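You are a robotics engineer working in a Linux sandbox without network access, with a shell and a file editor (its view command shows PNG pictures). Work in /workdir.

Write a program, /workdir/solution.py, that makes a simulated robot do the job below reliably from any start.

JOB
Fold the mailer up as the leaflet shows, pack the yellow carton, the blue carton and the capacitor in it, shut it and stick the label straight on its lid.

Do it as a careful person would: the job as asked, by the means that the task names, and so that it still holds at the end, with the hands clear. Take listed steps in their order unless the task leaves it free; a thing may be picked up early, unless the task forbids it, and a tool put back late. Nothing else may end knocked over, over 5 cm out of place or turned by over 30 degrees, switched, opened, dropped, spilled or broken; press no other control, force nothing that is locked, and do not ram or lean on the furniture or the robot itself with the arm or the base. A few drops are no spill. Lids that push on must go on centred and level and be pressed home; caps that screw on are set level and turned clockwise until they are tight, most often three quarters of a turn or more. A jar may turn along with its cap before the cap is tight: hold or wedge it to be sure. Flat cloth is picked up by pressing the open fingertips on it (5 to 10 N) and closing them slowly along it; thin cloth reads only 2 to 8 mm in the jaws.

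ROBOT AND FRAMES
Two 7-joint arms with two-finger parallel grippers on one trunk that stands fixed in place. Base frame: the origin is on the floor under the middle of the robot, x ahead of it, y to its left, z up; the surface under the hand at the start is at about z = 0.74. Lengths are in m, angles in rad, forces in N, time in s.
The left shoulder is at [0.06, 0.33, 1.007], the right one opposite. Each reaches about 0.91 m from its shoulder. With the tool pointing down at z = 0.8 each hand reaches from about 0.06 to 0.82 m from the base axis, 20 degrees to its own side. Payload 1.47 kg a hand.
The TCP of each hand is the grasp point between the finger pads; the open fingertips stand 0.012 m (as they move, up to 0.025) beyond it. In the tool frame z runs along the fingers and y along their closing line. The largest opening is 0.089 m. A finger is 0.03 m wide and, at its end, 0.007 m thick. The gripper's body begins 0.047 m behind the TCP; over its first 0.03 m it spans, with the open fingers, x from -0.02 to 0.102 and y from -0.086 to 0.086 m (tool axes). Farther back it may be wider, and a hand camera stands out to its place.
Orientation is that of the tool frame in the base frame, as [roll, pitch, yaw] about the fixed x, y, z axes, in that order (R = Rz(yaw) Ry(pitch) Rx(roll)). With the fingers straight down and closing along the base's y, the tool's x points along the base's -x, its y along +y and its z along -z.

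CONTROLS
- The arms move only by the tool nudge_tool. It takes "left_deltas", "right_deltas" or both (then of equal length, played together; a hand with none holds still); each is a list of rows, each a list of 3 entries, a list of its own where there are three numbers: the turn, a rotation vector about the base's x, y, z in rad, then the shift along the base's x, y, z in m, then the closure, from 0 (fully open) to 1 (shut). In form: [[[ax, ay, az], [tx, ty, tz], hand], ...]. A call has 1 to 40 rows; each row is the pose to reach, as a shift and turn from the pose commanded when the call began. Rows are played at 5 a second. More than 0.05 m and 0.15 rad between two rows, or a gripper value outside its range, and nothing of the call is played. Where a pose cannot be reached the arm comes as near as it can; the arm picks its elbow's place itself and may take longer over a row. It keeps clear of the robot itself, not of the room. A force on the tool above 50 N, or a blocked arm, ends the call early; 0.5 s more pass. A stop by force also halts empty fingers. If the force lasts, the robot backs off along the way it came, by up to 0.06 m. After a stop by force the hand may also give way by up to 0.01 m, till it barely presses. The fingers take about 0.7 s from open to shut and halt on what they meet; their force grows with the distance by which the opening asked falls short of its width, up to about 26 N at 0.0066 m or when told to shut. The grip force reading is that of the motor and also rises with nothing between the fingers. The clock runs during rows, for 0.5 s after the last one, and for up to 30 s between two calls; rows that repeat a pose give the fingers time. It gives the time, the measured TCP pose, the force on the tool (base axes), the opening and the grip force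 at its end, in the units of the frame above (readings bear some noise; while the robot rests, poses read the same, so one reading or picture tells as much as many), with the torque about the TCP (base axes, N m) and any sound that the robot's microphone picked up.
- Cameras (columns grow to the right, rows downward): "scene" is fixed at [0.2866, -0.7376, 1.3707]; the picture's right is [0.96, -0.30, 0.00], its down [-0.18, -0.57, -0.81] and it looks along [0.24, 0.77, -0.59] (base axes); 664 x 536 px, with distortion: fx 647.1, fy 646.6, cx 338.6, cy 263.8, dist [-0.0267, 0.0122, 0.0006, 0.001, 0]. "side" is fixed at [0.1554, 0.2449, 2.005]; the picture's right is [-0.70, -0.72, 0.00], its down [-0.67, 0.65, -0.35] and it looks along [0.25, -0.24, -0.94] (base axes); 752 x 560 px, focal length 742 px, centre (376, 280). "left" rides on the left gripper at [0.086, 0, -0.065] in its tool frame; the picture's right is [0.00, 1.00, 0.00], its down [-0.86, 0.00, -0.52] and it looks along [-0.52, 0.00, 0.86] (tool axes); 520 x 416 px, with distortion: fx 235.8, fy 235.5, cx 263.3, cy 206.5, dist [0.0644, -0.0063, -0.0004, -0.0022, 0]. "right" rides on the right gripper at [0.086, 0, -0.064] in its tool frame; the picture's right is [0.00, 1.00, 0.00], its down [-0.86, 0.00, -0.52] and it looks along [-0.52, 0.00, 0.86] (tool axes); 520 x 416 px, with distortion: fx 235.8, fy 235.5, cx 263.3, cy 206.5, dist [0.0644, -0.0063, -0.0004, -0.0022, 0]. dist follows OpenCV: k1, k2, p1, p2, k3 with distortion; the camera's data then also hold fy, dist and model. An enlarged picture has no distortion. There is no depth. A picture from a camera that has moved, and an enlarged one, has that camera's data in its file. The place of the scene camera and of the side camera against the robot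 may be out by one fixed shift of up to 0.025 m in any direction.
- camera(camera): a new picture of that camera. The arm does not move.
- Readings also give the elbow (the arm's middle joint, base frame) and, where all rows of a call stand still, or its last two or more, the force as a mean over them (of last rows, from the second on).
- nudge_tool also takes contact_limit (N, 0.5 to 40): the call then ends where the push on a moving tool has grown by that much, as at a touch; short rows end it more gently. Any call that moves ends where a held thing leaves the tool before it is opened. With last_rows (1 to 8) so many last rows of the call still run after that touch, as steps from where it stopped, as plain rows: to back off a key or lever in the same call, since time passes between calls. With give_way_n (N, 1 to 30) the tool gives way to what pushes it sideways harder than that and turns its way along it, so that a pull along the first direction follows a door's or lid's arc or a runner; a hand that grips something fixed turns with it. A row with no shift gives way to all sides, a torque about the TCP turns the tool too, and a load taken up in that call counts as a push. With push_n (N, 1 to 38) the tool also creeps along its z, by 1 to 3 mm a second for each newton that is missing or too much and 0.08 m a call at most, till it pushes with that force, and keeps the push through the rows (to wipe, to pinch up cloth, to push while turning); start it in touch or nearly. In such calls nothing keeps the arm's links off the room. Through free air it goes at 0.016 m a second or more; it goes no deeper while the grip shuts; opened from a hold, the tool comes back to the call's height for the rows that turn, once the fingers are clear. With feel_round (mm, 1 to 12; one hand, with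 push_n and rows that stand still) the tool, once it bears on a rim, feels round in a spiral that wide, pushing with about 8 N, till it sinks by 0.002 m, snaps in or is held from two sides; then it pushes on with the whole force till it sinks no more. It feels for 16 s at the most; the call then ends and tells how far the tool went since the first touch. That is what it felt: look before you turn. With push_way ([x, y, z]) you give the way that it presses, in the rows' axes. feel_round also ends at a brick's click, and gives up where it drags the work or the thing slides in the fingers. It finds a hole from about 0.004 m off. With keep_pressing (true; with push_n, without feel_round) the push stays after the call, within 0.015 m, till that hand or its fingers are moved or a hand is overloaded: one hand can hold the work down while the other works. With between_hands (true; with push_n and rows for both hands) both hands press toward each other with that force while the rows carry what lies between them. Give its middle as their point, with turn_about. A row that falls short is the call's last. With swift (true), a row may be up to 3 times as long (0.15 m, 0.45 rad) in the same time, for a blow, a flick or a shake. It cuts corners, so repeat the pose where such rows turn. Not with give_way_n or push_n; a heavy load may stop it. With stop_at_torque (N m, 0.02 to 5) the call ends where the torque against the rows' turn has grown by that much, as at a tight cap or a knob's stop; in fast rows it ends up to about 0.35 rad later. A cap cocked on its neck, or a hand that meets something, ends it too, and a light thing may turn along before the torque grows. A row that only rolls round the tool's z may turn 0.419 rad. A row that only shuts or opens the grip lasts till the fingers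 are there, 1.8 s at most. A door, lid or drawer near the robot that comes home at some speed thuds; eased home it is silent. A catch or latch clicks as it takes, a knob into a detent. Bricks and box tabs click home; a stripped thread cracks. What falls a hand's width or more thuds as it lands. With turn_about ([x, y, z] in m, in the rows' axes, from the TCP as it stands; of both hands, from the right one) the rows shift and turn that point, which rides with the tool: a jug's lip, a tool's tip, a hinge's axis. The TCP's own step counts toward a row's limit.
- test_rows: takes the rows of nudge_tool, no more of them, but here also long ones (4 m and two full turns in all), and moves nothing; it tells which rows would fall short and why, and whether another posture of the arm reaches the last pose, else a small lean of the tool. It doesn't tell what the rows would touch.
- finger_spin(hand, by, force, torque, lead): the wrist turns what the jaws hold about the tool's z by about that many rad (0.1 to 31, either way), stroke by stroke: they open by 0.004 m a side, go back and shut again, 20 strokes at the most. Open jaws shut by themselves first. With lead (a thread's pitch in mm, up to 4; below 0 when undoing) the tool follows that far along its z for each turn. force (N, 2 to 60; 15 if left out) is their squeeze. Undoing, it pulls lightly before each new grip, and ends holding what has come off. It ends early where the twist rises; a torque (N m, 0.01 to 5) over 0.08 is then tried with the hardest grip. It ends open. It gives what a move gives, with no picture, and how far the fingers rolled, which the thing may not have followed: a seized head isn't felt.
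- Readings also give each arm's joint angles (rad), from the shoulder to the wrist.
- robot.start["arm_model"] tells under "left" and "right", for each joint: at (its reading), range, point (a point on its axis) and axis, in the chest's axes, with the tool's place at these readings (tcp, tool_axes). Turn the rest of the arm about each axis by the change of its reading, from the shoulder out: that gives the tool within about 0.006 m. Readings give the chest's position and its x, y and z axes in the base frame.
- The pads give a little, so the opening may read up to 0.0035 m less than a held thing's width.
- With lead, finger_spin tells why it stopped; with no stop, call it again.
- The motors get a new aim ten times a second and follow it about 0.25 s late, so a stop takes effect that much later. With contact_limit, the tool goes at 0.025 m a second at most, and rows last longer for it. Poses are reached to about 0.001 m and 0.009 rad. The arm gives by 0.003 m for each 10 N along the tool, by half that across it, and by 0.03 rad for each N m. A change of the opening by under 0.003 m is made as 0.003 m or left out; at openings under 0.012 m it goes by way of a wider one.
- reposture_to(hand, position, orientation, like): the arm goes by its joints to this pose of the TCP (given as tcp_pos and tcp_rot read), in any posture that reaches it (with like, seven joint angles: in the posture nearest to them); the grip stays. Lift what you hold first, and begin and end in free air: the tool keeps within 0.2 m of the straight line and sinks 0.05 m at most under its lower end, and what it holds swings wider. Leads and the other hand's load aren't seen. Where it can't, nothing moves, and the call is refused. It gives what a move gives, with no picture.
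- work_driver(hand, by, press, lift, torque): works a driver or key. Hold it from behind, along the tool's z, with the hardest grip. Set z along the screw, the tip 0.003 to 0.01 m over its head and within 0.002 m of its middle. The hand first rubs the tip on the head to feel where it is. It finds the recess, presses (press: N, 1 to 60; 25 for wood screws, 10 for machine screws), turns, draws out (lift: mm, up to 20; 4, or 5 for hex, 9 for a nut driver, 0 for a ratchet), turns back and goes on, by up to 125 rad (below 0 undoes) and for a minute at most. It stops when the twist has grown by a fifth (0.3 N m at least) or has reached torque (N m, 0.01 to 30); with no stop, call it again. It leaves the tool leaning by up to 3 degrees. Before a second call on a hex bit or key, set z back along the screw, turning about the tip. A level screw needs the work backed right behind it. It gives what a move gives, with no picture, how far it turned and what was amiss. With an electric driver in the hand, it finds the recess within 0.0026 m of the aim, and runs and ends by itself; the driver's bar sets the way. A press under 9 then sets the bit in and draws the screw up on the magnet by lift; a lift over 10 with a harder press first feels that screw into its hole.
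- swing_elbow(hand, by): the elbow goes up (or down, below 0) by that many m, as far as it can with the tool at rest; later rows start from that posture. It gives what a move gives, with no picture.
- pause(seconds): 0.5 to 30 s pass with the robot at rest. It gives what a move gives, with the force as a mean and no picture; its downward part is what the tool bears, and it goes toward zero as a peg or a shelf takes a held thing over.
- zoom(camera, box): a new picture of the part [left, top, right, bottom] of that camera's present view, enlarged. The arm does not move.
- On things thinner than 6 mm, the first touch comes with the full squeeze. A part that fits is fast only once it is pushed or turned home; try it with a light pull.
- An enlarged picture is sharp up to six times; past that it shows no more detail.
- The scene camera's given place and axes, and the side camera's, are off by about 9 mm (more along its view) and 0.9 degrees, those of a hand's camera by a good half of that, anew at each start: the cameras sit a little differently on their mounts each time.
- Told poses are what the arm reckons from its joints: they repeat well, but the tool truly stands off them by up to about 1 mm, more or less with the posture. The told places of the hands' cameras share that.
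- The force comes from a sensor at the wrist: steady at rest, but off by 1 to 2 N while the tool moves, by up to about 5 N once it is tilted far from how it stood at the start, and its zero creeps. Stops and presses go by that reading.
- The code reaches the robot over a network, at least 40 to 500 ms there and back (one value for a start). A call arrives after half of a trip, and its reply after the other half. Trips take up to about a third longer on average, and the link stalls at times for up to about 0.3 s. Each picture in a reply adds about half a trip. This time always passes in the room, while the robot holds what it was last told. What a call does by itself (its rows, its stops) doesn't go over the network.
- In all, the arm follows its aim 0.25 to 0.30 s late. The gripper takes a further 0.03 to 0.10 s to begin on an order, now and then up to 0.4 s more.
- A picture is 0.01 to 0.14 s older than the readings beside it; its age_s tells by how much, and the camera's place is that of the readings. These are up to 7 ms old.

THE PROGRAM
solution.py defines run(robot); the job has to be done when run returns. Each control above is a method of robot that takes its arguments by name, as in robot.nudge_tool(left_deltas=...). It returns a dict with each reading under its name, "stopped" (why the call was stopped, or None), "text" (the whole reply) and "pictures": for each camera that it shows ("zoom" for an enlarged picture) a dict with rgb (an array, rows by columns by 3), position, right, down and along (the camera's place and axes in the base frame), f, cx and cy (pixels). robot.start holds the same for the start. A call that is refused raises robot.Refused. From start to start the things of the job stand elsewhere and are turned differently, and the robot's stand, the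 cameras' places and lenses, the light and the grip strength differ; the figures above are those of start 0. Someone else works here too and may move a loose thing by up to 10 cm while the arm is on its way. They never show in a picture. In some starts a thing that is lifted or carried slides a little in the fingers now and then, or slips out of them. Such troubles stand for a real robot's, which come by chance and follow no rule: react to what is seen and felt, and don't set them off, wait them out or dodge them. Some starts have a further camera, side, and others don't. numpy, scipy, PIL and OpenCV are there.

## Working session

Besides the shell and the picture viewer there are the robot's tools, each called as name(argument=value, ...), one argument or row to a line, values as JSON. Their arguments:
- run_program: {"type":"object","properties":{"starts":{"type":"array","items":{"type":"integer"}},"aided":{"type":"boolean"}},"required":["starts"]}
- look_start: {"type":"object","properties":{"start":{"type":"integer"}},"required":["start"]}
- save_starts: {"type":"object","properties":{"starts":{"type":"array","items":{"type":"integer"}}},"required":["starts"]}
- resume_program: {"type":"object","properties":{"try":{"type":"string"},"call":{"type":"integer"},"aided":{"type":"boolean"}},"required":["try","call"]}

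Start 0 reads:
time: 0.0
left_tcp_pos: [0.4335, 0.162, 1.031]
left_tcp_rot: [-3.141, 0.0, -3.141]
left_force: [0.0, 0.0, 0.0]
left_torque: [0.0, 0.0, 0.0]
left_finger_gap: 0.0888
left_grip_force: 0.0
left_joint angles: [0.691, -0.241, -0.241, 2.101, -0.059, 1.276, -2.667]
left_elbow: [0.0521, 0.3532, 1.304]
right_tcp_pos: [0.4074, -0.2196, 1.0857]
right_tcp_rot: [3.141, 0.0, 3.141]
right_force: [0.0, 0.0, 0.0]
right_torque: [0.0, 0.0, 0.0]
right_finger_gap: 0.0888
right_grip_force: 0.2
right_joint angles: [1.389, -0.614, -0.778, 2.058, -0.417, 1.552, -2.421]
right_elbow: [0.0711, -0.473, 1.268]
chest position: [-0.0, 0.0002, 1.007]
chest axes: [[1.0, -0.0002, 0.0], [0.0002, 1.0, 0.0], [0.0, 0.0, 1.0]]
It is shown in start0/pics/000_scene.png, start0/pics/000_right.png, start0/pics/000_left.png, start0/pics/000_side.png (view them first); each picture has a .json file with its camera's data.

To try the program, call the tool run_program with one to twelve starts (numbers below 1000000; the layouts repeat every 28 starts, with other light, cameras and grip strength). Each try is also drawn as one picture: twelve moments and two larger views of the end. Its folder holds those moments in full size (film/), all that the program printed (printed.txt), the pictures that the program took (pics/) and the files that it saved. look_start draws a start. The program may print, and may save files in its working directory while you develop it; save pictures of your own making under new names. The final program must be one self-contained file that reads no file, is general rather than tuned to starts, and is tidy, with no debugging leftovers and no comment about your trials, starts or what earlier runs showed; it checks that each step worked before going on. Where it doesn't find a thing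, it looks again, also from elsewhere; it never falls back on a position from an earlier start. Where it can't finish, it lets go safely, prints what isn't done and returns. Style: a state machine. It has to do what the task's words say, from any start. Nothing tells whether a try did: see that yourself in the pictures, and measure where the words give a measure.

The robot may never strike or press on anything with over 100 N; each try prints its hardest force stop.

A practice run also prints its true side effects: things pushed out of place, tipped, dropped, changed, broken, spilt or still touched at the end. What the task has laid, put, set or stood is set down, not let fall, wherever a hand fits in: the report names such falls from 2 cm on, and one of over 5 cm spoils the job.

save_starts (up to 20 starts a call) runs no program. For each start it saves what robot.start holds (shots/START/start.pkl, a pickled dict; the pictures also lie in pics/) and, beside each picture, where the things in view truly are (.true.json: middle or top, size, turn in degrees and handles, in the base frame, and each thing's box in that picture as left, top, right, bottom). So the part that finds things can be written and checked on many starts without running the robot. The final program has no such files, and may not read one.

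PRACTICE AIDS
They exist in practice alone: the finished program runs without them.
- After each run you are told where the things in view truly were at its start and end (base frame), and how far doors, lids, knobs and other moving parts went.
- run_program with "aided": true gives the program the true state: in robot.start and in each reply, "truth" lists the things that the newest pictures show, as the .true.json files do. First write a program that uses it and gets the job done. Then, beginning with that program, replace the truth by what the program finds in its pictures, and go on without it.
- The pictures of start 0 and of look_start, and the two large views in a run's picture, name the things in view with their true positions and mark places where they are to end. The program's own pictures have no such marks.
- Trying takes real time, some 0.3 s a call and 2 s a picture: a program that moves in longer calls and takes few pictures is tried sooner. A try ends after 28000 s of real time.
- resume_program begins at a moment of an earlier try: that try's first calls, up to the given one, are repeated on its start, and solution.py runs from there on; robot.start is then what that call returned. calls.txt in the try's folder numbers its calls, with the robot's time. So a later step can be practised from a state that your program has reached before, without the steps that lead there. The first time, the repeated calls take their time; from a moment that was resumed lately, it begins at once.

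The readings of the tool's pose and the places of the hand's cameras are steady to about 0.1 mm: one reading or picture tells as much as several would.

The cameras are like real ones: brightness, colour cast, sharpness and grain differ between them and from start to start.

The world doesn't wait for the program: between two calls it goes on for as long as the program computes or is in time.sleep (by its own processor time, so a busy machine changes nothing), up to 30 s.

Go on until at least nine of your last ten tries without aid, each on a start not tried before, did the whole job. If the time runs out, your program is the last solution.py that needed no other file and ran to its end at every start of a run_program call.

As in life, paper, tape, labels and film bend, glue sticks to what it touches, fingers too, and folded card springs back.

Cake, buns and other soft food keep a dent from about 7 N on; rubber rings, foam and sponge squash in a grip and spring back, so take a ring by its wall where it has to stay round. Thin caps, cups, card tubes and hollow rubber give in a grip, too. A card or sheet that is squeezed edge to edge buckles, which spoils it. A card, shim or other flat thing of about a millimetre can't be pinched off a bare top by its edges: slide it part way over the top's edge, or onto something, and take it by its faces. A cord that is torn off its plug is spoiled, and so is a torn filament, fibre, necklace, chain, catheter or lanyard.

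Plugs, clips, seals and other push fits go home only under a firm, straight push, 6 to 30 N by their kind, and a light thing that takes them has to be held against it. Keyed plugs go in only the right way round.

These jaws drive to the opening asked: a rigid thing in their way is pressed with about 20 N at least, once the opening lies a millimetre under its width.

```bash
cd /workdir; ls -laR . | head -50; cat start0/pics/*.json; nproc; free -g; python3 -V
```

```text
.:
total 16
drwxr-xr-x  4 agent agent 4096 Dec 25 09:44 .
drwxr-xr-x 22 root  root  4096 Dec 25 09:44 ..
drwxr-xr-x  2 agent agent 4096 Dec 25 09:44 pics
drwxr-xr-x  3 agent agent 4096 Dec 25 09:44 start0

./pics:
total 8
drwxr-xr-x 2 agent agent 4096 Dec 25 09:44 .
drwxr-xr-x 4 agent agent 4096 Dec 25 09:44 ..

./start0:
total 12
drwxr-xr-x 3 agent agent 4096 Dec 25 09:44 .
drwxr-xr-x 4 agent agent 4096 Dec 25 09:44 ..
drwxr-xr-x 2 agent agent 4096 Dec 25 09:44 pics

./start0/pics:
total 1680
drwxr-xr-x 2 agent agent   4096 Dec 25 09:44 .
drwxr-xr-x 3 agent agent   4096 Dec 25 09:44 ..
-rw-r--r-- 1 agent agent    272 Jan  1  1970 000_left.json
-rw-r--r-- 1 agent agent 293957 Jan  1  1970 000_left.png
-rw-r--r-- 1 agent agent    277 Jan  1  1970 000_right.json
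-rw-r--r-- 1 agent agent 301709 Jan  1  1970 000_right.png
-rw-r--r-- 1 agent agent    274 Jan  1  1970 000_scene.json
-rw-r--r-- 1 agent agent 465145 Jan  1  1970 000_scene.png
-rw-r--r-- 1 agent agent    197 Jan  1  1970 000_side.json
-rw-r--r-- 1 agent agent 627059 Jan  1  1970 000_side.png
{"position": [0.347, 0.162, 1.0961], "right": [0.0024, 1.0, 0.0009], "down": [0.857, -0.0025, 0.5153], "along": [0.5153, -0.0005, -0.857], "f": 235.8, "cx": 263.3, "cy": 206.5, "fy": 235.5, "dist": [0.0644, -0.0063, -0.0004, -0.0022, 0], "model": "radial", "age_s": 0.016}{"position": [0.3206, -0.2196, 1.1505], "right": [0.0023, 1.0, 0.0002], "down": [0.8567, -0.0021, 0.5157], "along": [0.5157, -0.0011, -0.8567], "f": 235.8, "cx": 263.3, "cy": 206.5, "fy": 235.5, "dist": [0.0644, -0.0063, -0.0004, -0.0022, 0], "model": "radial", "age_s": 0.041}{"position": [0.2866, -0.7376, 1.3707], "right": [0.9553, -0.2957, 0.0], "down": [-0.1752, -0.566, -0.8056], "along": [0.2382, 0.7696, -0.5925], "f": 647.1, "cx": 338.6, "cy": 263.8, "fy": 646.6, "dist": [-0.0267, 0.0122, 0.0006, 0.001, 0], "model": "radial", "age_s": 0.08}{"position": [0.1554, 0.2449, 2.005], "right": [-0.6976, -0.7165, 0.0], "down": [-0.6716, 0.6539, -0.3484], "along": [0.2496, -0.243, -0.9374], "f": 742.4, "cx": 376.0, "cy": 280.0, "age_s": 0.081}2
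               total        used        free      shared  buff/cache   available
Mem:               3           0           3           0           0           3
Swap:              0           0           0
Python 3.13.15
```

View /workdir/start0/pics/000_scene.png

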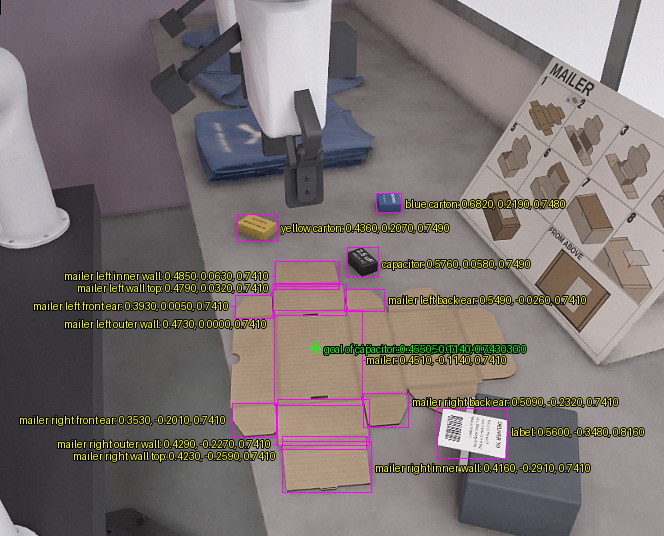

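View /workdir/start0/pics/000_side.png

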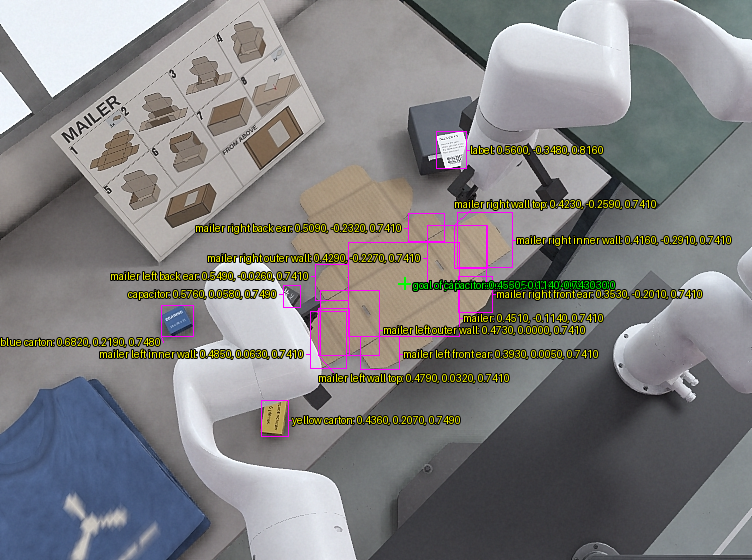

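View /workdir/start0/pics/000_left.png

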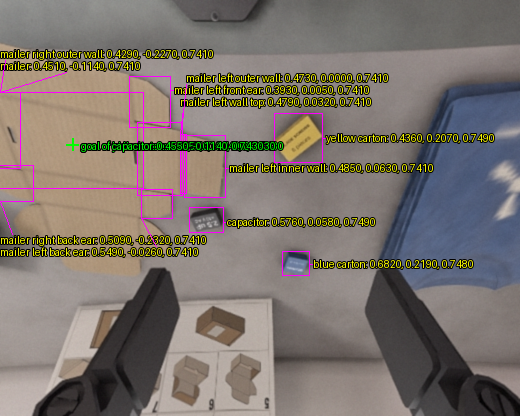

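View /workdir/start0/pics/000_right.png

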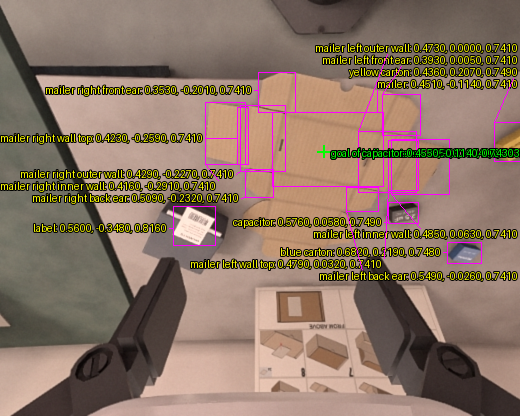

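save_starts(
  starts=[0,1,2,3,4,5,6,7,8,9,10,11,12,13],
)

```text
shots/0: start.pkl, pics/000_scene.true.json, pics/000_right.true.json, pics/000_left.true.json, pics/000_side.true.json
shots/1: start.pkl, pics/000_scene.true.json, pics/000_right.true.json, pics/000_left.true.json, pics/000_side.true.json
shots/2: start.pkl, pics/000_scene.true.json, pics/000_right.true.json, pics/000_left.true.json, pics/000_side.true.json
shots/3: start.pkl, pics/000_scene.true.json, pics/000_right.true.json, pics/000_left.true.json, pics/000_side.true.json
shots/4: start.pkl, pics/000_scene.true.json, pics/000_right.true.json, pics/000_left.true.json, pics/000_side.true.json
shots/5: start.pkl, pics/000_scene.true.json, pics/000_right.true.json, pics/000_left.true.json, pics/000_side.true.json
shots/6: start.pkl, pics/000_scene.true.json, pics/000_right.true.json, pics/000_left.true.json, pics/000_side.true.json
shots/7: start.pkl, pics/000_scene.true.json, pics/000_right.true.json, pics/000_left.true.json, pics/000_side.true.json
shots/8: start.pkl, pics/000_scene.true.json, pics/000_right.true.json, pics/000_left.true.json, pics/000_side.true.json
shots/9: start.pkl, pics/000_scene.true.json, pics/000_right.true.json, pics/000_left.true.json, pics/000_side.true.json
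shots/10: start.pkl, pics/000_scene.true.json, pics/000_right.true.json, pics/000_left.true.json, pics/000_side.true.json
shots/11: start.pkl, pics/000_scene.true.json, pics/000_right.true.json, pics/000_left.true.json, pics/000_side.true.json
shots/12: start.pkl, pics/000_scene.true.json, pics/000_right.true.json, pics/000_left.true.json, pics/000_side.true.json
shots/13: start.pkl, pics/000_scene.true.json, pics/000_right.true.json, pics/000_left.true.json, pics/000_side.true.json
```

save_starts(
  starts=[14,15,16,17,18,19,20,21,22,23,24,25,26,27],
)

```text
shots/14: start.pkl, pics/000_scene.true.json, pics/000_right.true.json, pics/000_left.true.json, pics/000_side.true.json
shots/15: start.pkl, pics/000_scene.true.json, pics/000_right.true.json, pics/000_left.true.json, pics/000_side.true.json
shots/16: start.pkl, pics/000_scene.true.json, pics/000_right.true.json, pics/000_left.true.json, pics/000_side.true.json
shots/17: start.pkl, pics/000_scene.true.json, pics/000_right.true.json, pics/000_left.true.json, pics/000_side.true.json
shots/18: start.pkl, pics/000_scene.true.json, pics/000_right.true.json, pics/000_left.true.json, pics/000_side.true.json
shots/19: start.pkl, pics/000_scene.true.json, pics/000_right.true.json, pics/000_left.true.json, pics/000_side.true.json
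shots/20: start.pkl, pics/000_scene.true.json, pics/000_right.true.json, pics/000_left.true.json, pics/000_side.true.json
shots/21: start.pkl, pics/000_scene.true.json, pics/000_right.true.json, pics/000_left.true.json, pics/000_side.true.json
shots/22: start.pkl, pics/000_scene.true.json, pics/000_right.true.json, pics/000_left.true.json, pics/000_side.true.json
shots/23: start.pkl, pics/000_scene.true.json, pics/000_right.true.json, pics/000_left.true.json, pics/000_side.true.json
shots/24: start.pkl, pics/000_scene.true.json, pics/000_right.true.json, pics/000_left.true.json, pics/000_side.true.json
shots/25: start.pkl, pics/000_scene.true.json, pics/000_right.true.json, pics/000_left.true.json, pics/000_side.true.json
shots/26: start.pkl, pics/000_scene.true.json, pics/000_right.true.json, pics/000_left.true.json, pics/000_side.true.json
shots/27: start.pkl, pics/000_scene.true.json, pics/000_right.true.json, pics/000_left.true.json, pics/000_side.true.json
```

```bash
cd /workdir; ls shots/0 shots/0/pics; cat shots/0/pics/000_scene.true.json; python3 -c "
import pickle
d=pickle.load(open('shots/0/start.pkl','rb'))
for k,v in d.items():
    if k=='pictures':
        for c,p in v.items(): print(c,{a:(b if a!='rgb' else b.shape) for a,b in p.items()})
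    else: print(k,v)
"
```

```text
shots/0:
pics
start.pkl

shots/0/pics:
000_left.json
000_left.png
000_left.true.json
000_right.json
000_right.png
000_right.true.json
000_scene.json
000_scene.png
000_scene.true.json
000_side.json
000_side.png
000_side.true.json
{"time_s": 0.0, "things": [{"name": "mailer", "centre": [0.451, -0.114, 0.741], "size": [0.171, 0.103, 0.003], "yaw": -101.0, "tilt": 0, "foot_top_z": [0.74, 0.743], "box": [274, 310, 362, 405]}, {"name": "yellow carton", "centre": [0.436, 0.207, 0.749], "size": [0.058, 0.036, 0.018], "yaw": 130.0, "tilt": 0, "foot_top_z": [0.74, 0.758], "box": [237, 214, 277, 241]}, {"name": "mailer inside", "top": [0.455, -0.114, 0.743], "size": [0.127, 0.076], "yaw": -101.0}, {"name": "blue carton", "centre": [0.682, 0.219, 0.748], "size": [0.04, 0.04, 0.017], "yaw": -104.0, "tilt": 0, "foot_top_z": [0.74, 0.757], "box": [376, 193, 401, 212]}, {"name": "capacitor", "centre": [0.576, 0.058, 0.749], "size": [0.047, 0.03, 0.019], "yaw": -76.0, "tilt": 0, "foot_top_z": [0.74, 0.759], "box": [347, 247, 378, 277]}, {"name": "label", "centre": [0.56, -0.348, 0.816], "size": [0.05, 0.068, 0.0], "yaw": -121.0, "tilt": 0, "foot_top_z": [0.815, 0.816], "box": [437, 408, 507, 458]}, {"name": "mailer left inner wall", "centre": [0.485, 0.063, 0.741], "handles": [[0.489, 0.084, 0.741]], "moves": "turns", "axis": [0.98, -0.19, 0.0], "pivot": [0.48, 0.035, 0.741], "now": -0.0, "shut_open": [90.0, 0.0], "box": [275, 261, 339, 286]}, {"name": "mailer left wall top", "centre": [0.479, 0.032, 0.741], "moves": "turns", "axis": [0.98, -0.19, 0.0], "pivot": [0.478, 0.029, 0.741], "now": -0.0, "shut_open": [90.0, 0.0], "box": [275, 283, 339, 289]}, {"name": "mailer left front ear", "centre": [0.393, 0.005, 0.741], "handles": [[0.4, 0.021, 0.741]],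 "moves": "turns", "axis": [0.98, -0.19, 0.0], "pivot": [0.386, -0.017, 0.741], "now": -0.0, "shut_open": [90.0, 0.0], "box": [235, 295, 273, 318]}, {"name": "mailer left outer wall", "centre": [0.473, 0.0, 0.741], "moves": "turns", "axis": [0.98, -0.19, 0.0], "pivot": [0.467, -0.029, 0.741], "now": -0.0, "shut_open": [90.0, 0.0], "box": [273, 284, 346, 315]}, {"name": "mailer right outer wall", "centre": [0.429, -0.227, 0.741], "moves": "turns", "axis": [-0.98, 0.19, 0.0], "pivot": [0.434, -0.198, 0.741], "now": -0.0, "shut_open": [90.0, 0.0], "box": [277, 399, 369, 445]}, {"name": "mailer right wall top", "centre": [0.423, -0.259, 0.741], "moves": "turns", "axis": [-0.98, 0.19, 0.0], "pivot": [0.423, -0.256, 0.741], "now": -0.0, "shut_open": [90.0, 0.0], "box": [282, 436, 366, 449]}, {"name": "mailer right front ear", "centre": [0.353, -0.201, 0.741], "handles": [[0.353, -0.219, 0.741]], "moves": "turns", "axis": [-0.98, 0.19, 0.0], "pivot": [0.355, -0.179, 0.741], "now": -0.0, "shut_open": [90.0, 0.0], "box": [232, 403, 276, 437]}, {"name": "mailer right inner wall", "centre": [0.416, -0.291, 0.741], "handles": [[0.412, -0.312, 0.741]], "moves": "turns", "axis": [-0.98, 0.19, 0.0], "pivot": [0.422, -0.262, 0.741], "now": -0.0, "shut_open": [90.0, 0.0], "box": [282, 441, 371, 492]}, {"name": "mailer right back ear", "centre": [0.509, -0.232, 0.741], "handles": [[0.502, -0.248, 0.741]], "moves": "turns", "axis": [-0.98, 0.19, 0.0], "pivot": [0.515, -0.21, 0.741], "now": 0.0, "shut_open": [90.0, 0.0], "box": [363, 393, 408, 427]}, {"name": "mailer left back ear", "centre": [0.549, -0.026, 0.741], "handles": [[0.548, -0.008, 0.741]], "moves": "turns", "axis": [0.98, -0.19, 0.0], "pivot": [0.547, -0.048, 0.741], "now": 0.0, "shut_open": [90.0, 0.0], "box": [344, 289, 384,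 311]}]}stopped None
text time: 0.0
left_tcp_pos: [0.4335, 0.162, 1.031]
left_tcp_rot: [-3.141, 0.0, -3.141]
left_force: [0.0, 0.0, 0.0]
left_torque: [0.0, 0.0, 0.0]
left_finger_gap: 0.0888
left_grip_force: 0.0
left_joint angles: [0.691, -0.241, -0.241, 2.101, -0.059, 1.276, -2.667]
left_elbow: [0.0521, 0.3532, 1.304]
right_tcp_pos: [0.4074, -0.2196, 1.0857]
right_tcp_rot: [3.141, 0.0, 3.141]
right_force: [0.0, 0.0, 0.0]
right_torque: [0.0, 0.0, 0.0]
right_finger_gap: 0.0888
right_grip_force: 0.2
right_joint angles: [1.389, -0.614, -0.778, 2.058, -0.417, 1.552, -2.421]
right_elbow: [0.0711, -0.473, 1.268]
chest position: [-0.0, 0.0002, 1.007]
chest axes: [[1.0, -0.0002, 0.0], [0.0002, 1.0, 0.0], [0.0, 0.0, 1.0]]
time 0.0
left_tcp_pos [0.4335, 0.162, 1.031]
left_tcp_rot [-3.141, 0.0, -3.141]
left_force [0.0, 0.0, 0.0]
left_torque [0.0, 0.0, 0.0]
left_finger_gap 0.0888
left_grip_force 0.0
left_joint angles [0.691, -0.241, -0.241, 2.101, -0.059, 1.276, -2.667]
left_elbow [0.0521, 0.3532, 1.304]
right_tcp_pos [0.4074, -0.2196, 1.0857]
right_tcp_rot [3.141, 0.0, 3.141]
right_force [0.0, 0.0, 0.0]
right_torque [0.0, 0.0, 0.0]
right_finger_gap 0.0888
right_grip_force 0.2
right_joint angles [1.389, -0.614, -0.778, 2.058, -0.417, 1.552, -2.421]
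right_elbow [0.0711, -0.473, 1.268]
chest position [-0.0, 0.0002, 1.007]
chest axes [[1.0, -0.0002, 0.0], [0.0002, 1.0, 0.0], [0.0, 0.0, 1.0]]
scene {'position': array([ 0.2866, -0.7376,  1.3707]), 'right': array([ 0.9553, -0.2957,  0.    ]), 'down': array([-0.1752, -0.566 , -0.8056]), 'along': array([ 0.2382,  0.7696, -0.5925]), 'f': 647.1, 'cx': 338.6, 'cy': 263.8, 'fy': 646.6, 'dist': array([-0.0267,  0.0122,  0.0006,  0.001 ,  0.    ]), 'model': 'radial', 'age_s': 0.08, 'rgb': (536, 664, 3)}
right {'position': array([ 0.3206, -0.2196,  1.1505]), 'right': array([2.3e-03, 1.0e+00, 2.0e-04]), 'down': array([ 0.8567, -0.0021,  0.5157]), 'along': array([ 0.5157, -0.0011, -0.8567]), 'f': 235.8, 'cx': 263.3, 'cy': 206.5, 'fy': 235.5, 'dist': array([ 0.0644, -0.0063, -0.0004, -0.0022,  0.    ]), 'model': 'radial', 'age_s': 0.041, 'rgb': (416, 520, 3)}
left {'position': array([0.347 , 0.162 , 1.0961]), 'right': array([2.4e-03, 1.0e+00, 9.0e-04]), 'down': array([ 0.857 , -0.0025,  0.5153]), 'along': array([ 5.153e-01, -5.000e-04, -8.570e-01]), 'f': 235.8, 'cx': 263.3, 'cy': 206.5, 'fy': 235.5, 'dist': array([ 0.0644, -0.0063, -0.0004, -0.0022,  0.    ]), 'model': 'radial', 'age_s': 0.016, 'rgb': (416, 520, 3)}
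side {'position': array([0.1554, 0.2449, 2.005 ]), 'right': array([-0.6976, -0.7165,  0.    ]), 'down': array([-0.6716,  0.6539, -0.3484]), 'along': array([ 0.2496, -0.243 , -0.9374]), 'f': 742.4, 'cx': 376.0, 'cy': 280.0, 'age_s': 0.081, 'rgb': (560, 752, 3)}
arm_model {'left': {'at': [0.69202, -0.24086, -0.24173, 2.10138, -0.06021, 1.27514, -2.66739], 'range': [[-3.05433, 3.05433], [-2.02458, 2.05949], [-3.05433, 3.05433], [-0.05236, 3.15905], [-3.05433, 3.05433], [-1.65806, 3.10669], [-3.05433, 3.05433]], 'point': [[0.06, 0.33, 0.0], [0.06, 0.33, 0.0], [0.0062, 0.3746, 0.2845], [0.0523, 0.3527, 0.2967], [0.3659, 0.1968, 0.2708], [0.3659, 0.1968, 0.2708], [0.4335, 0.1622, 0.1738]], 'axis': [[0.0, 0.0, -1.0], [0.638, 0.77, 0.0], [0.1837, -0.1522, -0.9711], [0.4405, 0.8959, -0.0571], [-0.8509, 0.437, 0.2917], [0.4569, 0.8895, 0.0004], [0.0001, -0.0005, 1.0]], 'slides': [False, False, False, False, False, False, False], 'tcp': [0.4335, 0.1622, 0.024], 'tool_axes': [[-1.0, 0.0003, 0.0001], [0.0003, 1.0, 0.0005], [-0.0001, 0.0005, -1.0]]}, 'right': {'at': [1.38946, -0.61488, -0.77754, 2.05739, -0.41678, 1.55195, -2.42112], 'range': [[-3.05433, 3.05433], [-2.02458, 2.05949], [-3.05433, 3.05433], [-0.05236, 3.15905], [-3.05433, 3.05433], [-1.65806, 3.10669], [-3.05433, 3.05433]], 'point': [[0.06, -0.33, 0.0], [0.06, -0.33, 0.0], [0.0295, -0.4963, 0.2393], [0.0713, -0.4728, 0.2609], [0.3503, -0.2696, 0.3254], [0.3503, -0.2696, 0.3254], [0.4074, -0.2195, 0.2284]], 'axis': [[0.0, 0.0, 1.0], [-0.9836, 0.1803, 0.0], [-0.104, -0.5674, 0.8168], [-0.5976, 0.6921, 0.4047], [0.7513, 0.6597, -0.0186], [-0.6598, 0.7515, -0.0001], [0.0001, 0.0, -1.0]], 'slides': [False, False, False, False, False, False, False], 'tcp': [0.4074, -0.2194, 0.0786], 'tool_axes': [[-1.0, 0.0, -0.0001], [0.0, 1.0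, 0.0], [0.0001, 0.0, -1.0]]}}
```

```bash
cd /workdir; python3 -c "
import json,glob,os
for s in range(28):
    T={}
    for f in glob.glob(f'shots/{s}/pics/*.true.json'):
        for t in json.load(open(f))['things']: T[t['name']]=t
    print(s, 'side' if os.path.exists(f'shots/{s}/pics/000_side.png') else '')
    for n in T:
        if n.startswith('mailer ') : continue
        t=T[n]; print('   ',n,t.get('centre'),t.get('size'),t.get('yaw'))
"
```

```text
0 side
    mailer [0.451, -0.114, 0.741] [0.171, 0.103, 0.003] -101.0
    yellow carton [0.436, 0.207, 0.749] [0.058, 0.036, 0.018] 130.0
    blue carton [0.682, 0.219, 0.748] [0.04, 0.04, 0.017] -104.0
    capacitor [0.576, 0.058, 0.749] [0.047, 0.03, 0.019] -76.0
    label [0.56, -0.348, 0.816] [0.05, 0.068, 0.0] -121.0
1 side
    mailer [0.518, 0.069, 0.741] [0.171, 0.103, 0.003] -98.0
    yellow carton [0.786, 0.303, 0.749] [0.058, 0.036, 0.018] 27.0
    blue carton [0.709, 0.259, 0.748] [0.04, 0.04, 0.017] 84.0
    capacitor [0.509, 0.395, 0.749] [0.047, 0.03, 0.019] 121.0
    label [0.694, -0.235, 0.816] [0.05, 0.068, 0.0] -69.0
2 side
    mailer [0.584, 0.092, 0.741] [0.171, 0.103, 0.003] -121.0
    yellow carton [0.698, 0.347, 0.749] [0.058, 0.036, 0.018] 140.0
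    blue carton [0.511, 0.433, 0.748] [0.04, 0.04, 0.017] 23.0
    capacitor [0.46, 0.242, 0.749] [0.047, 0.03, 0.019] -125.0
    label [0.618, -0.23, 0.816] [0.05, 0.068, 0.0] -117.0
    label feeder [0.661, -0.252, 0.777] [0.12, 0.118, 0.075] -117.0
3 side
    mailer [0.497, -0.109, 0.741] [0.171, 0.103, 0.003] -58.0
    yellow carton [0.469, 0.265, 0.749] [0.058, 0.036, 0.018] -79.0
    blue carton [0.56, 0.166, 0.748] [0.04, 0.04, 0.017] -120.0
    capacitor [0.736, 0.115, 0.749] [0.047, 0.03, 0.019] 129.0
    label [0.612, -0.357, 0.816] [0.05, 0.068, 0.0] -109.0
4 side
    mailer [0.482, -0.072, 0.741] [0.171, 0.103, 0.003] -84.0
    yellow carton [0.628, 0.151, 0.749] [0.058, 0.036, 0.018] -52.0
    blue carton [0.532, 0.151, 0.748] [0.04, 0.04, 0.017] -159.0
    capacitor [0.59, 0.232, 0.749] [0.047, 0.03, 0.019] 19.0
    label [0.542, -0.372, 0.816] [0.05, 0.068, 0.0] -115.0
    label feeder [0.586, -0.392, 0.777] [0.12, 0.118, 0.075] -115.0
5 side
    mailer [0.589, -0.015, 0.741] [0.171, 0.103, 0.003] -67.0
    yellow carton [0.643, 0.196, 0.749] [0.058, 0.036, 0.018] 97.0
    blue carton [0.691, 0.294, 0.748] [0.04, 0.04, 0.017] 32.0
    capacitor [0.515, 0.247, 0.749] [0.047, 0.03, 0.019] -32.0
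    label [0.688, -0.387, 0.816] [0.05, 0.068, 0.0] -88.0
6 side
    mailer [0.497, -0.041, 0.741] [0.171, 0.103, 0.003] -128.0
    yellow carton [0.513, 0.339, 0.749] [0.058, 0.036, 0.018] -161.0
    blue carton [0.377, 0.206, 0.748] [0.04, 0.04, 0.017] -80.0
    capacitor [0.537, 0.23, 0.749] [0.047, 0.03, 0.019] 50.0
    label [0.564, -0.355, 0.816] [0.05, 0.068, 0.0] -69.0
7 side
    mailer [0.556, -0.079, 0.741] [0.171, 0.103, 0.003] -113.0
    yellow carton [0.79, 0.2, 0.749] [0.058, 0.036, 0.018] 49.0
    blue carton [0.489, 0.117, 0.748] [0.04, 0.04, 0.017] 50.0
    capacitor [0.611, 0.181, 0.749] [0.047, 0.03, 0.019] -175.0
    label [0.502, -0.361, 0.816] [0.05, 0.068, 0.0] -112.0
    label feeder [0.547, -0.379, 0.777] [0.12, 0.118, 0.075] -112.0
8 side
    mailer [0.573, 0.042, 0.741] [0.171, 0.103, 0.003] -89.0
    yellow carton [0.768, 0.21, 0.749] [0.058, 0.036, 0.018] -19.0
    blue carton [0.614, 0.344, 0.748] [0.04, 0.04, 0.017] 11.0
    capacitor [0.444, 0.248, 0.749] [0.047, 0.03, 0.019] -7.0
    label [0.608, -0.274, 0.816] [0.05, 0.068, 0.0] -84.0
9 side
    mailer [0.7, -0.052, 0.741] [0.171, 0.103, 0.003] 112.0
    yellow carton [0.7, 0.235, 0.749] [0.058, 0.036, 0.018] -172.0
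    blue carton [0.57, 0.194, 0.748] [0.04, 0.04, 0.017] -151.0
    capacitor [0.757, 0.304, 0.749] [0.047, 0.03, 0.019] -167.0
    label [0.605, -0.385, 0.816] [0.05, 0.068, 0.0] -58.0
    label feeder [0.647, -0.359, 0.777] [0.12, 0.118, 0.075] -58.0
10 side
    mailer [0.588, -0.036, 0.741] [0.171, 0.103, 0.003] -14.0
    yellow carton [0.833, 0.113, 0.749] [0.058, 0.036, 0.018] 136.0
    blue carton [0.484, 0.304, 0.748] [0.04, 0.04, 0.017] -12.0
    capacitor [0.497, 0.22, 0.749] [0.047, 0.03, 0.019] -108.0
    label [0.681, -0.244, 0.816] [0.05, 0.068, 0.0] -105.0
    label feeder [0.728, -0.257, 0.777] [0.12, 0.118, 0.075] -105.0
11 side
    mailer [0.597, 0.13, 0.741] [0.171, 0.103, 0.003] 152.0
    yellow carton [0.561, 0.48, 0.749] [0.058, 0.036, 0.018] 149.0
    blue carton [0.691, 0.353, 0.748] [0.04, 0.04, 0.017] 123.0
    capacitor [0.52, 0.334, 0.749] [0.047, 0.03, 0.019] 99.0
    label [0.509, -0.194, 0.816] [0.05, 0.068, 0.0] -112.0
    label feeder [0.554, -0.212, 0.777] [0.12, 0.118, 0.075] -112.0
12 side
    mailer [0.529, 0.02, 0.741] [0.171, 0.103, 0.003] -135.0
    yellow carton [0.654, 0.363, 0.749] [0.058, 0.036, 0.018] 77.0
    blue carton [0.495, 0.373, 0.748] [0.04, 0.04, 0.017] 137.0
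    capacitor [0.399, 0.206, 0.749] [0.047, 0.03, 0.019] 136.0
    label [0.384, -0.256, 0.816] [0.05, 0.068, 0.0] -81.0
    label feeder [0.432, -0.249, 0.777] [0.12, 0.118, 0.075] -81.0
13 side
    mailer [0.497, 0.145, 0.741] [0.171, 0.103, 0.003] -76.0
    yellow carton [0.607, 0.401, 0.749] [0.058, 0.036, 0.018] 176.0
    blue carton [0.417, 0.441, 0.748] [0.04, 0.04, 0.017] -98.0
    capacitor [0.38, 0.275, 0.749] [0.047, 0.03, 0.019] -134.0
    label [0.577, -0.13, 0.816] [0.05, 0.068, 0.0] -114.0
    folded blue t-shirt [0.57, 0.733, 0.769] [0.286, 0.372, 0.02] -89.0
14 side
    mailer [0.535, 0.114, 0.741] [0.171, 0.103, 0.003] -73.0
    yellow carton [0.65, 0.439, 0.749] [0.058, 0.036, 0.018] -115.0
    blue carton [0.549, 0.424, 0.748] [0.04, 0.04, 0.017] 122.0
    capacitor [0.759, 0.404, 0.749] [0.047, 0.03, 0.019] -47.0
    label [0.583, -0.226, 0.816] [0.05, 0.068, 0.0] -95.0
    label feeder [0.632, -0.23, 0.777] [0.12, 0.118, 0.075] -95.0
15 side
    mailer [0.686, -0.009, 0.741] [0.171, 0.103, 0.003] 112.0
    yellow carton [0.707, 0.251, 0.749] [0.058, 0.036, 0.018] -150.0
    blue carton [0.617, 0.355, 0.748] [0.04, 0.04, 0.017] 32.0
    capacitor [0.473, 0.133, 0.749] [0.047, 0.03, 0.019] 57.0
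    label [0.593, -0.321, 0.816] [0.05, 0.068, 0.0] -124.0
16 side
    mailer [0.545, 0.016, 0.741] [0.171, 0.103, 0.003] -108.0
    yellow carton [0.524, 0.242, 0.749] [0.058, 0.036, 0.018] 57.0
    blue carton [0.737, 0.246, 0.748] [0.04, 0.04, 0.017] 81.0
    capacitor [0.764, 0.168, 0.749] [0.047, 0.03, 0.019] 143.0
    label [0.66, -0.337, 0.816] [0.05, 0.068, 0.0] -75.0
17 side
    mailer [0.448, 0.028, 0.741] [0.171, 0.103, 0.003] -117.0
    yellow carton [0.437, 0.261, 0.749] [0.058, 0.036, 0.018] 85.0
    blue carton [0.625, 0.215, 0.748] [0.04, 0.04, 0.017] 42.0
    capacitor [0.433, 0.343, 0.749] [0.047, 0.03, 0.019] 103.0
    label [0.537, -0.279, 0.816] [0.05, 0.068, 0.0] -77.0
18 side
    mailer [0.54, 0.087, 0.741] [0.171, 0.103, 0.003] -169.0
    yellow carton [0.697, 0.317, 0.749] [0.058, 0.036, 0.018] 19.0
    blue carton [0.531, 0.278, 0.748] [0.04, 0.04, 0.017] -70.0
    capacitor [0.504, 0.37, 0.749] [0.047, 0.03, 0.019] -169.0
    label [0.434, -0.291, 0.816] [0.05, 0.068, 0.0] -80.0
    label feeder [0.482, -0.282, 0.777] [0.12, 0.118, 0.075] -80.0
19 side
    mailer [0.474, 0.038, 0.741] [0.171, 0.103, 0.003] -86.0
    yellow carton [0.671, 0.236, 0.749] [0.058, 0.036, 0.018] -3.0
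    blue carton [0.569, 0.33, 0.748] [0.04, 0.04, 0.017] 6.0
    capacitor [0.705, 0.317, 0.749] [0.047, 0.03, 0.019] -103.0
    label [0.484, -0.348, 0.816] [0.05, 0.068, 0.0] -85.0
20 side
    mailer [0.562, 0.028, 0.741] [0.171, 0.103, 0.003] 94.0
    yellow carton [0.712, 0.317, 0.749] [0.058, 0.036, 0.018] -101.0
    blue carton [0.553, 0.392, 0.748] [0.04, 0.04, 0.017] -157.0
    capacitor [0.501, 0.304, 0.749] [0.047, 0.03, 0.019] 41.0
    label [0.581, -0.248, 0.816] [0.05, 0.068, 0.0] -105.0
21 side
    mailer [0.327, -0.028, 0.741] [0.171, 0.103, 0.003] -97.0
    yellow carton [0.532, 0.162, 0.749] [0.058, 0.036, 0.018] 111.0
    blue carton [0.348, 0.287, 0.748] [0.04, 0.04, 0.017] 112.0
    capacitor [0.461, 0.201, 0.749] [0.047, 0.03, 0.019] 40.0
    label [0.395, -0.363, 0.816] [0.05, 0.068, 0.0] -118.0
22 side
    mailer [0.546, -0.005, 0.741] [0.171, 0.103, 0.003] -79.0
    yellow carton [0.728, 0.235, 0.749] [0.058, 0.036, 0.018] 142.0
    blue carton [0.629, 0.264, 0.748] [0.04, 0.04, 0.017] 50.0
    capacitor [0.523, 0.302, 0.749] [0.047, 0.03, 0.019] -149.0
    label [0.508, -0.358, 0.816] [0.05, 0.068, 0.0] -99.0
    label feeder [0.557, -0.365, 0.777] [0.12, 0.118, 0.075] -99.0
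23 side
    mailer [0.588, -0.106, 0.741] [0.171, 0.103, 0.003] -113.0
    yellow carton [0.598, 0.277, 0.749] [0.058, 0.036, 0.018] 79.0
    blue carton [0.589, 0.186, 0.748] [0.04, 0.04, 0.017] 126.0
    capacitor [0.662, 0.171, 0.749] [0.047, 0.03, 0.019] 15.0
    label [0.569, -0.416, 0.816] [0.05, 0.068, 0.0] -63.0
    folded blue t-shirt [0.666, 0.573, 0.749] [0.286, 0.372, 0.02] -91.0
24 side
    mailer [0.459, -0.003, 0.741] [0.171, 0.103, 0.003] -90.0
    yellow carton [0.593, 0.233, 0.749] [0.058, 0.036, 0.018] 115.0
    blue carton [0.627, 0.369, 0.748] [0.04, 0.04, 0.017] -101.0
    capacitor [0.706, 0.151, 0.749] [0.047, 0.03, 0.019] 141.0
    label [0.548, -0.341, 0.816] [0.05, 0.068, 0.0] -77.0
25 side
    mailer [0.575, -0.057, 0.741] [0.171, 0.103, 0.003] -101.0
    yellow carton [0.683, 0.193, 0.749] [0.058, 0.036, 0.018] 100.0
    blue carton [0.614, 0.221, 0.748] [0.04, 0.04, 0.017] 53.0
    capacitor [0.5, 0.212, 0.749] [0.047, 0.03, 0.019] -177.0
    label [0.582, -0.395, 0.816] [0.05, 0.068, 0.0] -102.0
26 side
    mailer [0.552, 0.05, 0.741] [0.171, 0.103, 0.003] -124.0
    yellow carton [0.743, 0.384, 0.749] [0.058, 0.036, 0.018] -168.0
    blue carton [0.535, 0.352, 0.748] [0.04, 0.04, 0.017] -169.0
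    capacitor [0.631, 0.389, 0.749] [0.047, 0.03, 0.019] -161.0
    label [0.524, -0.221, 0.816] [0.05, 0.068, 0.0] -103.0
    label feeder [0.572, -0.232, 0.777] [0.12, 0.118, 0.075] -103.0
27 side
    mailer [0.539, 0.081, 0.741] [0.171, 0.103, 0.003] 104.0
    yellow carton [0.75, 0.25, 0.749] [0.058, 0.036, 0.018] -29.0
    blue carton [0.763, 0.14, 0.748] [0.04, 0.04, 0.017] 176.0
    capacitor [0.469, 0.35, 0.749] [0.047, 0.03, 0.019] -154.0
    label [0.463, -0.336, 0.816] [0.05, 0.068, 0.0] -89.0
```

```bash
cd /workdir; mkdir -p v; python3 -c "
from PIL import Image
for k in range(0,28,12):
    W=Image.new('RGB',(4*498,3*402))
    for i in range(12):
        if k+i>=28: break
        im=Image.open(f'shots/{k+i}/pics/000_scene.png').resize((498,402))
        W.paste(im,((i%4)*498,(i//4)*402))
    W.save(f'v/scenes{k}.png')
"
```

```text
(no output)
```

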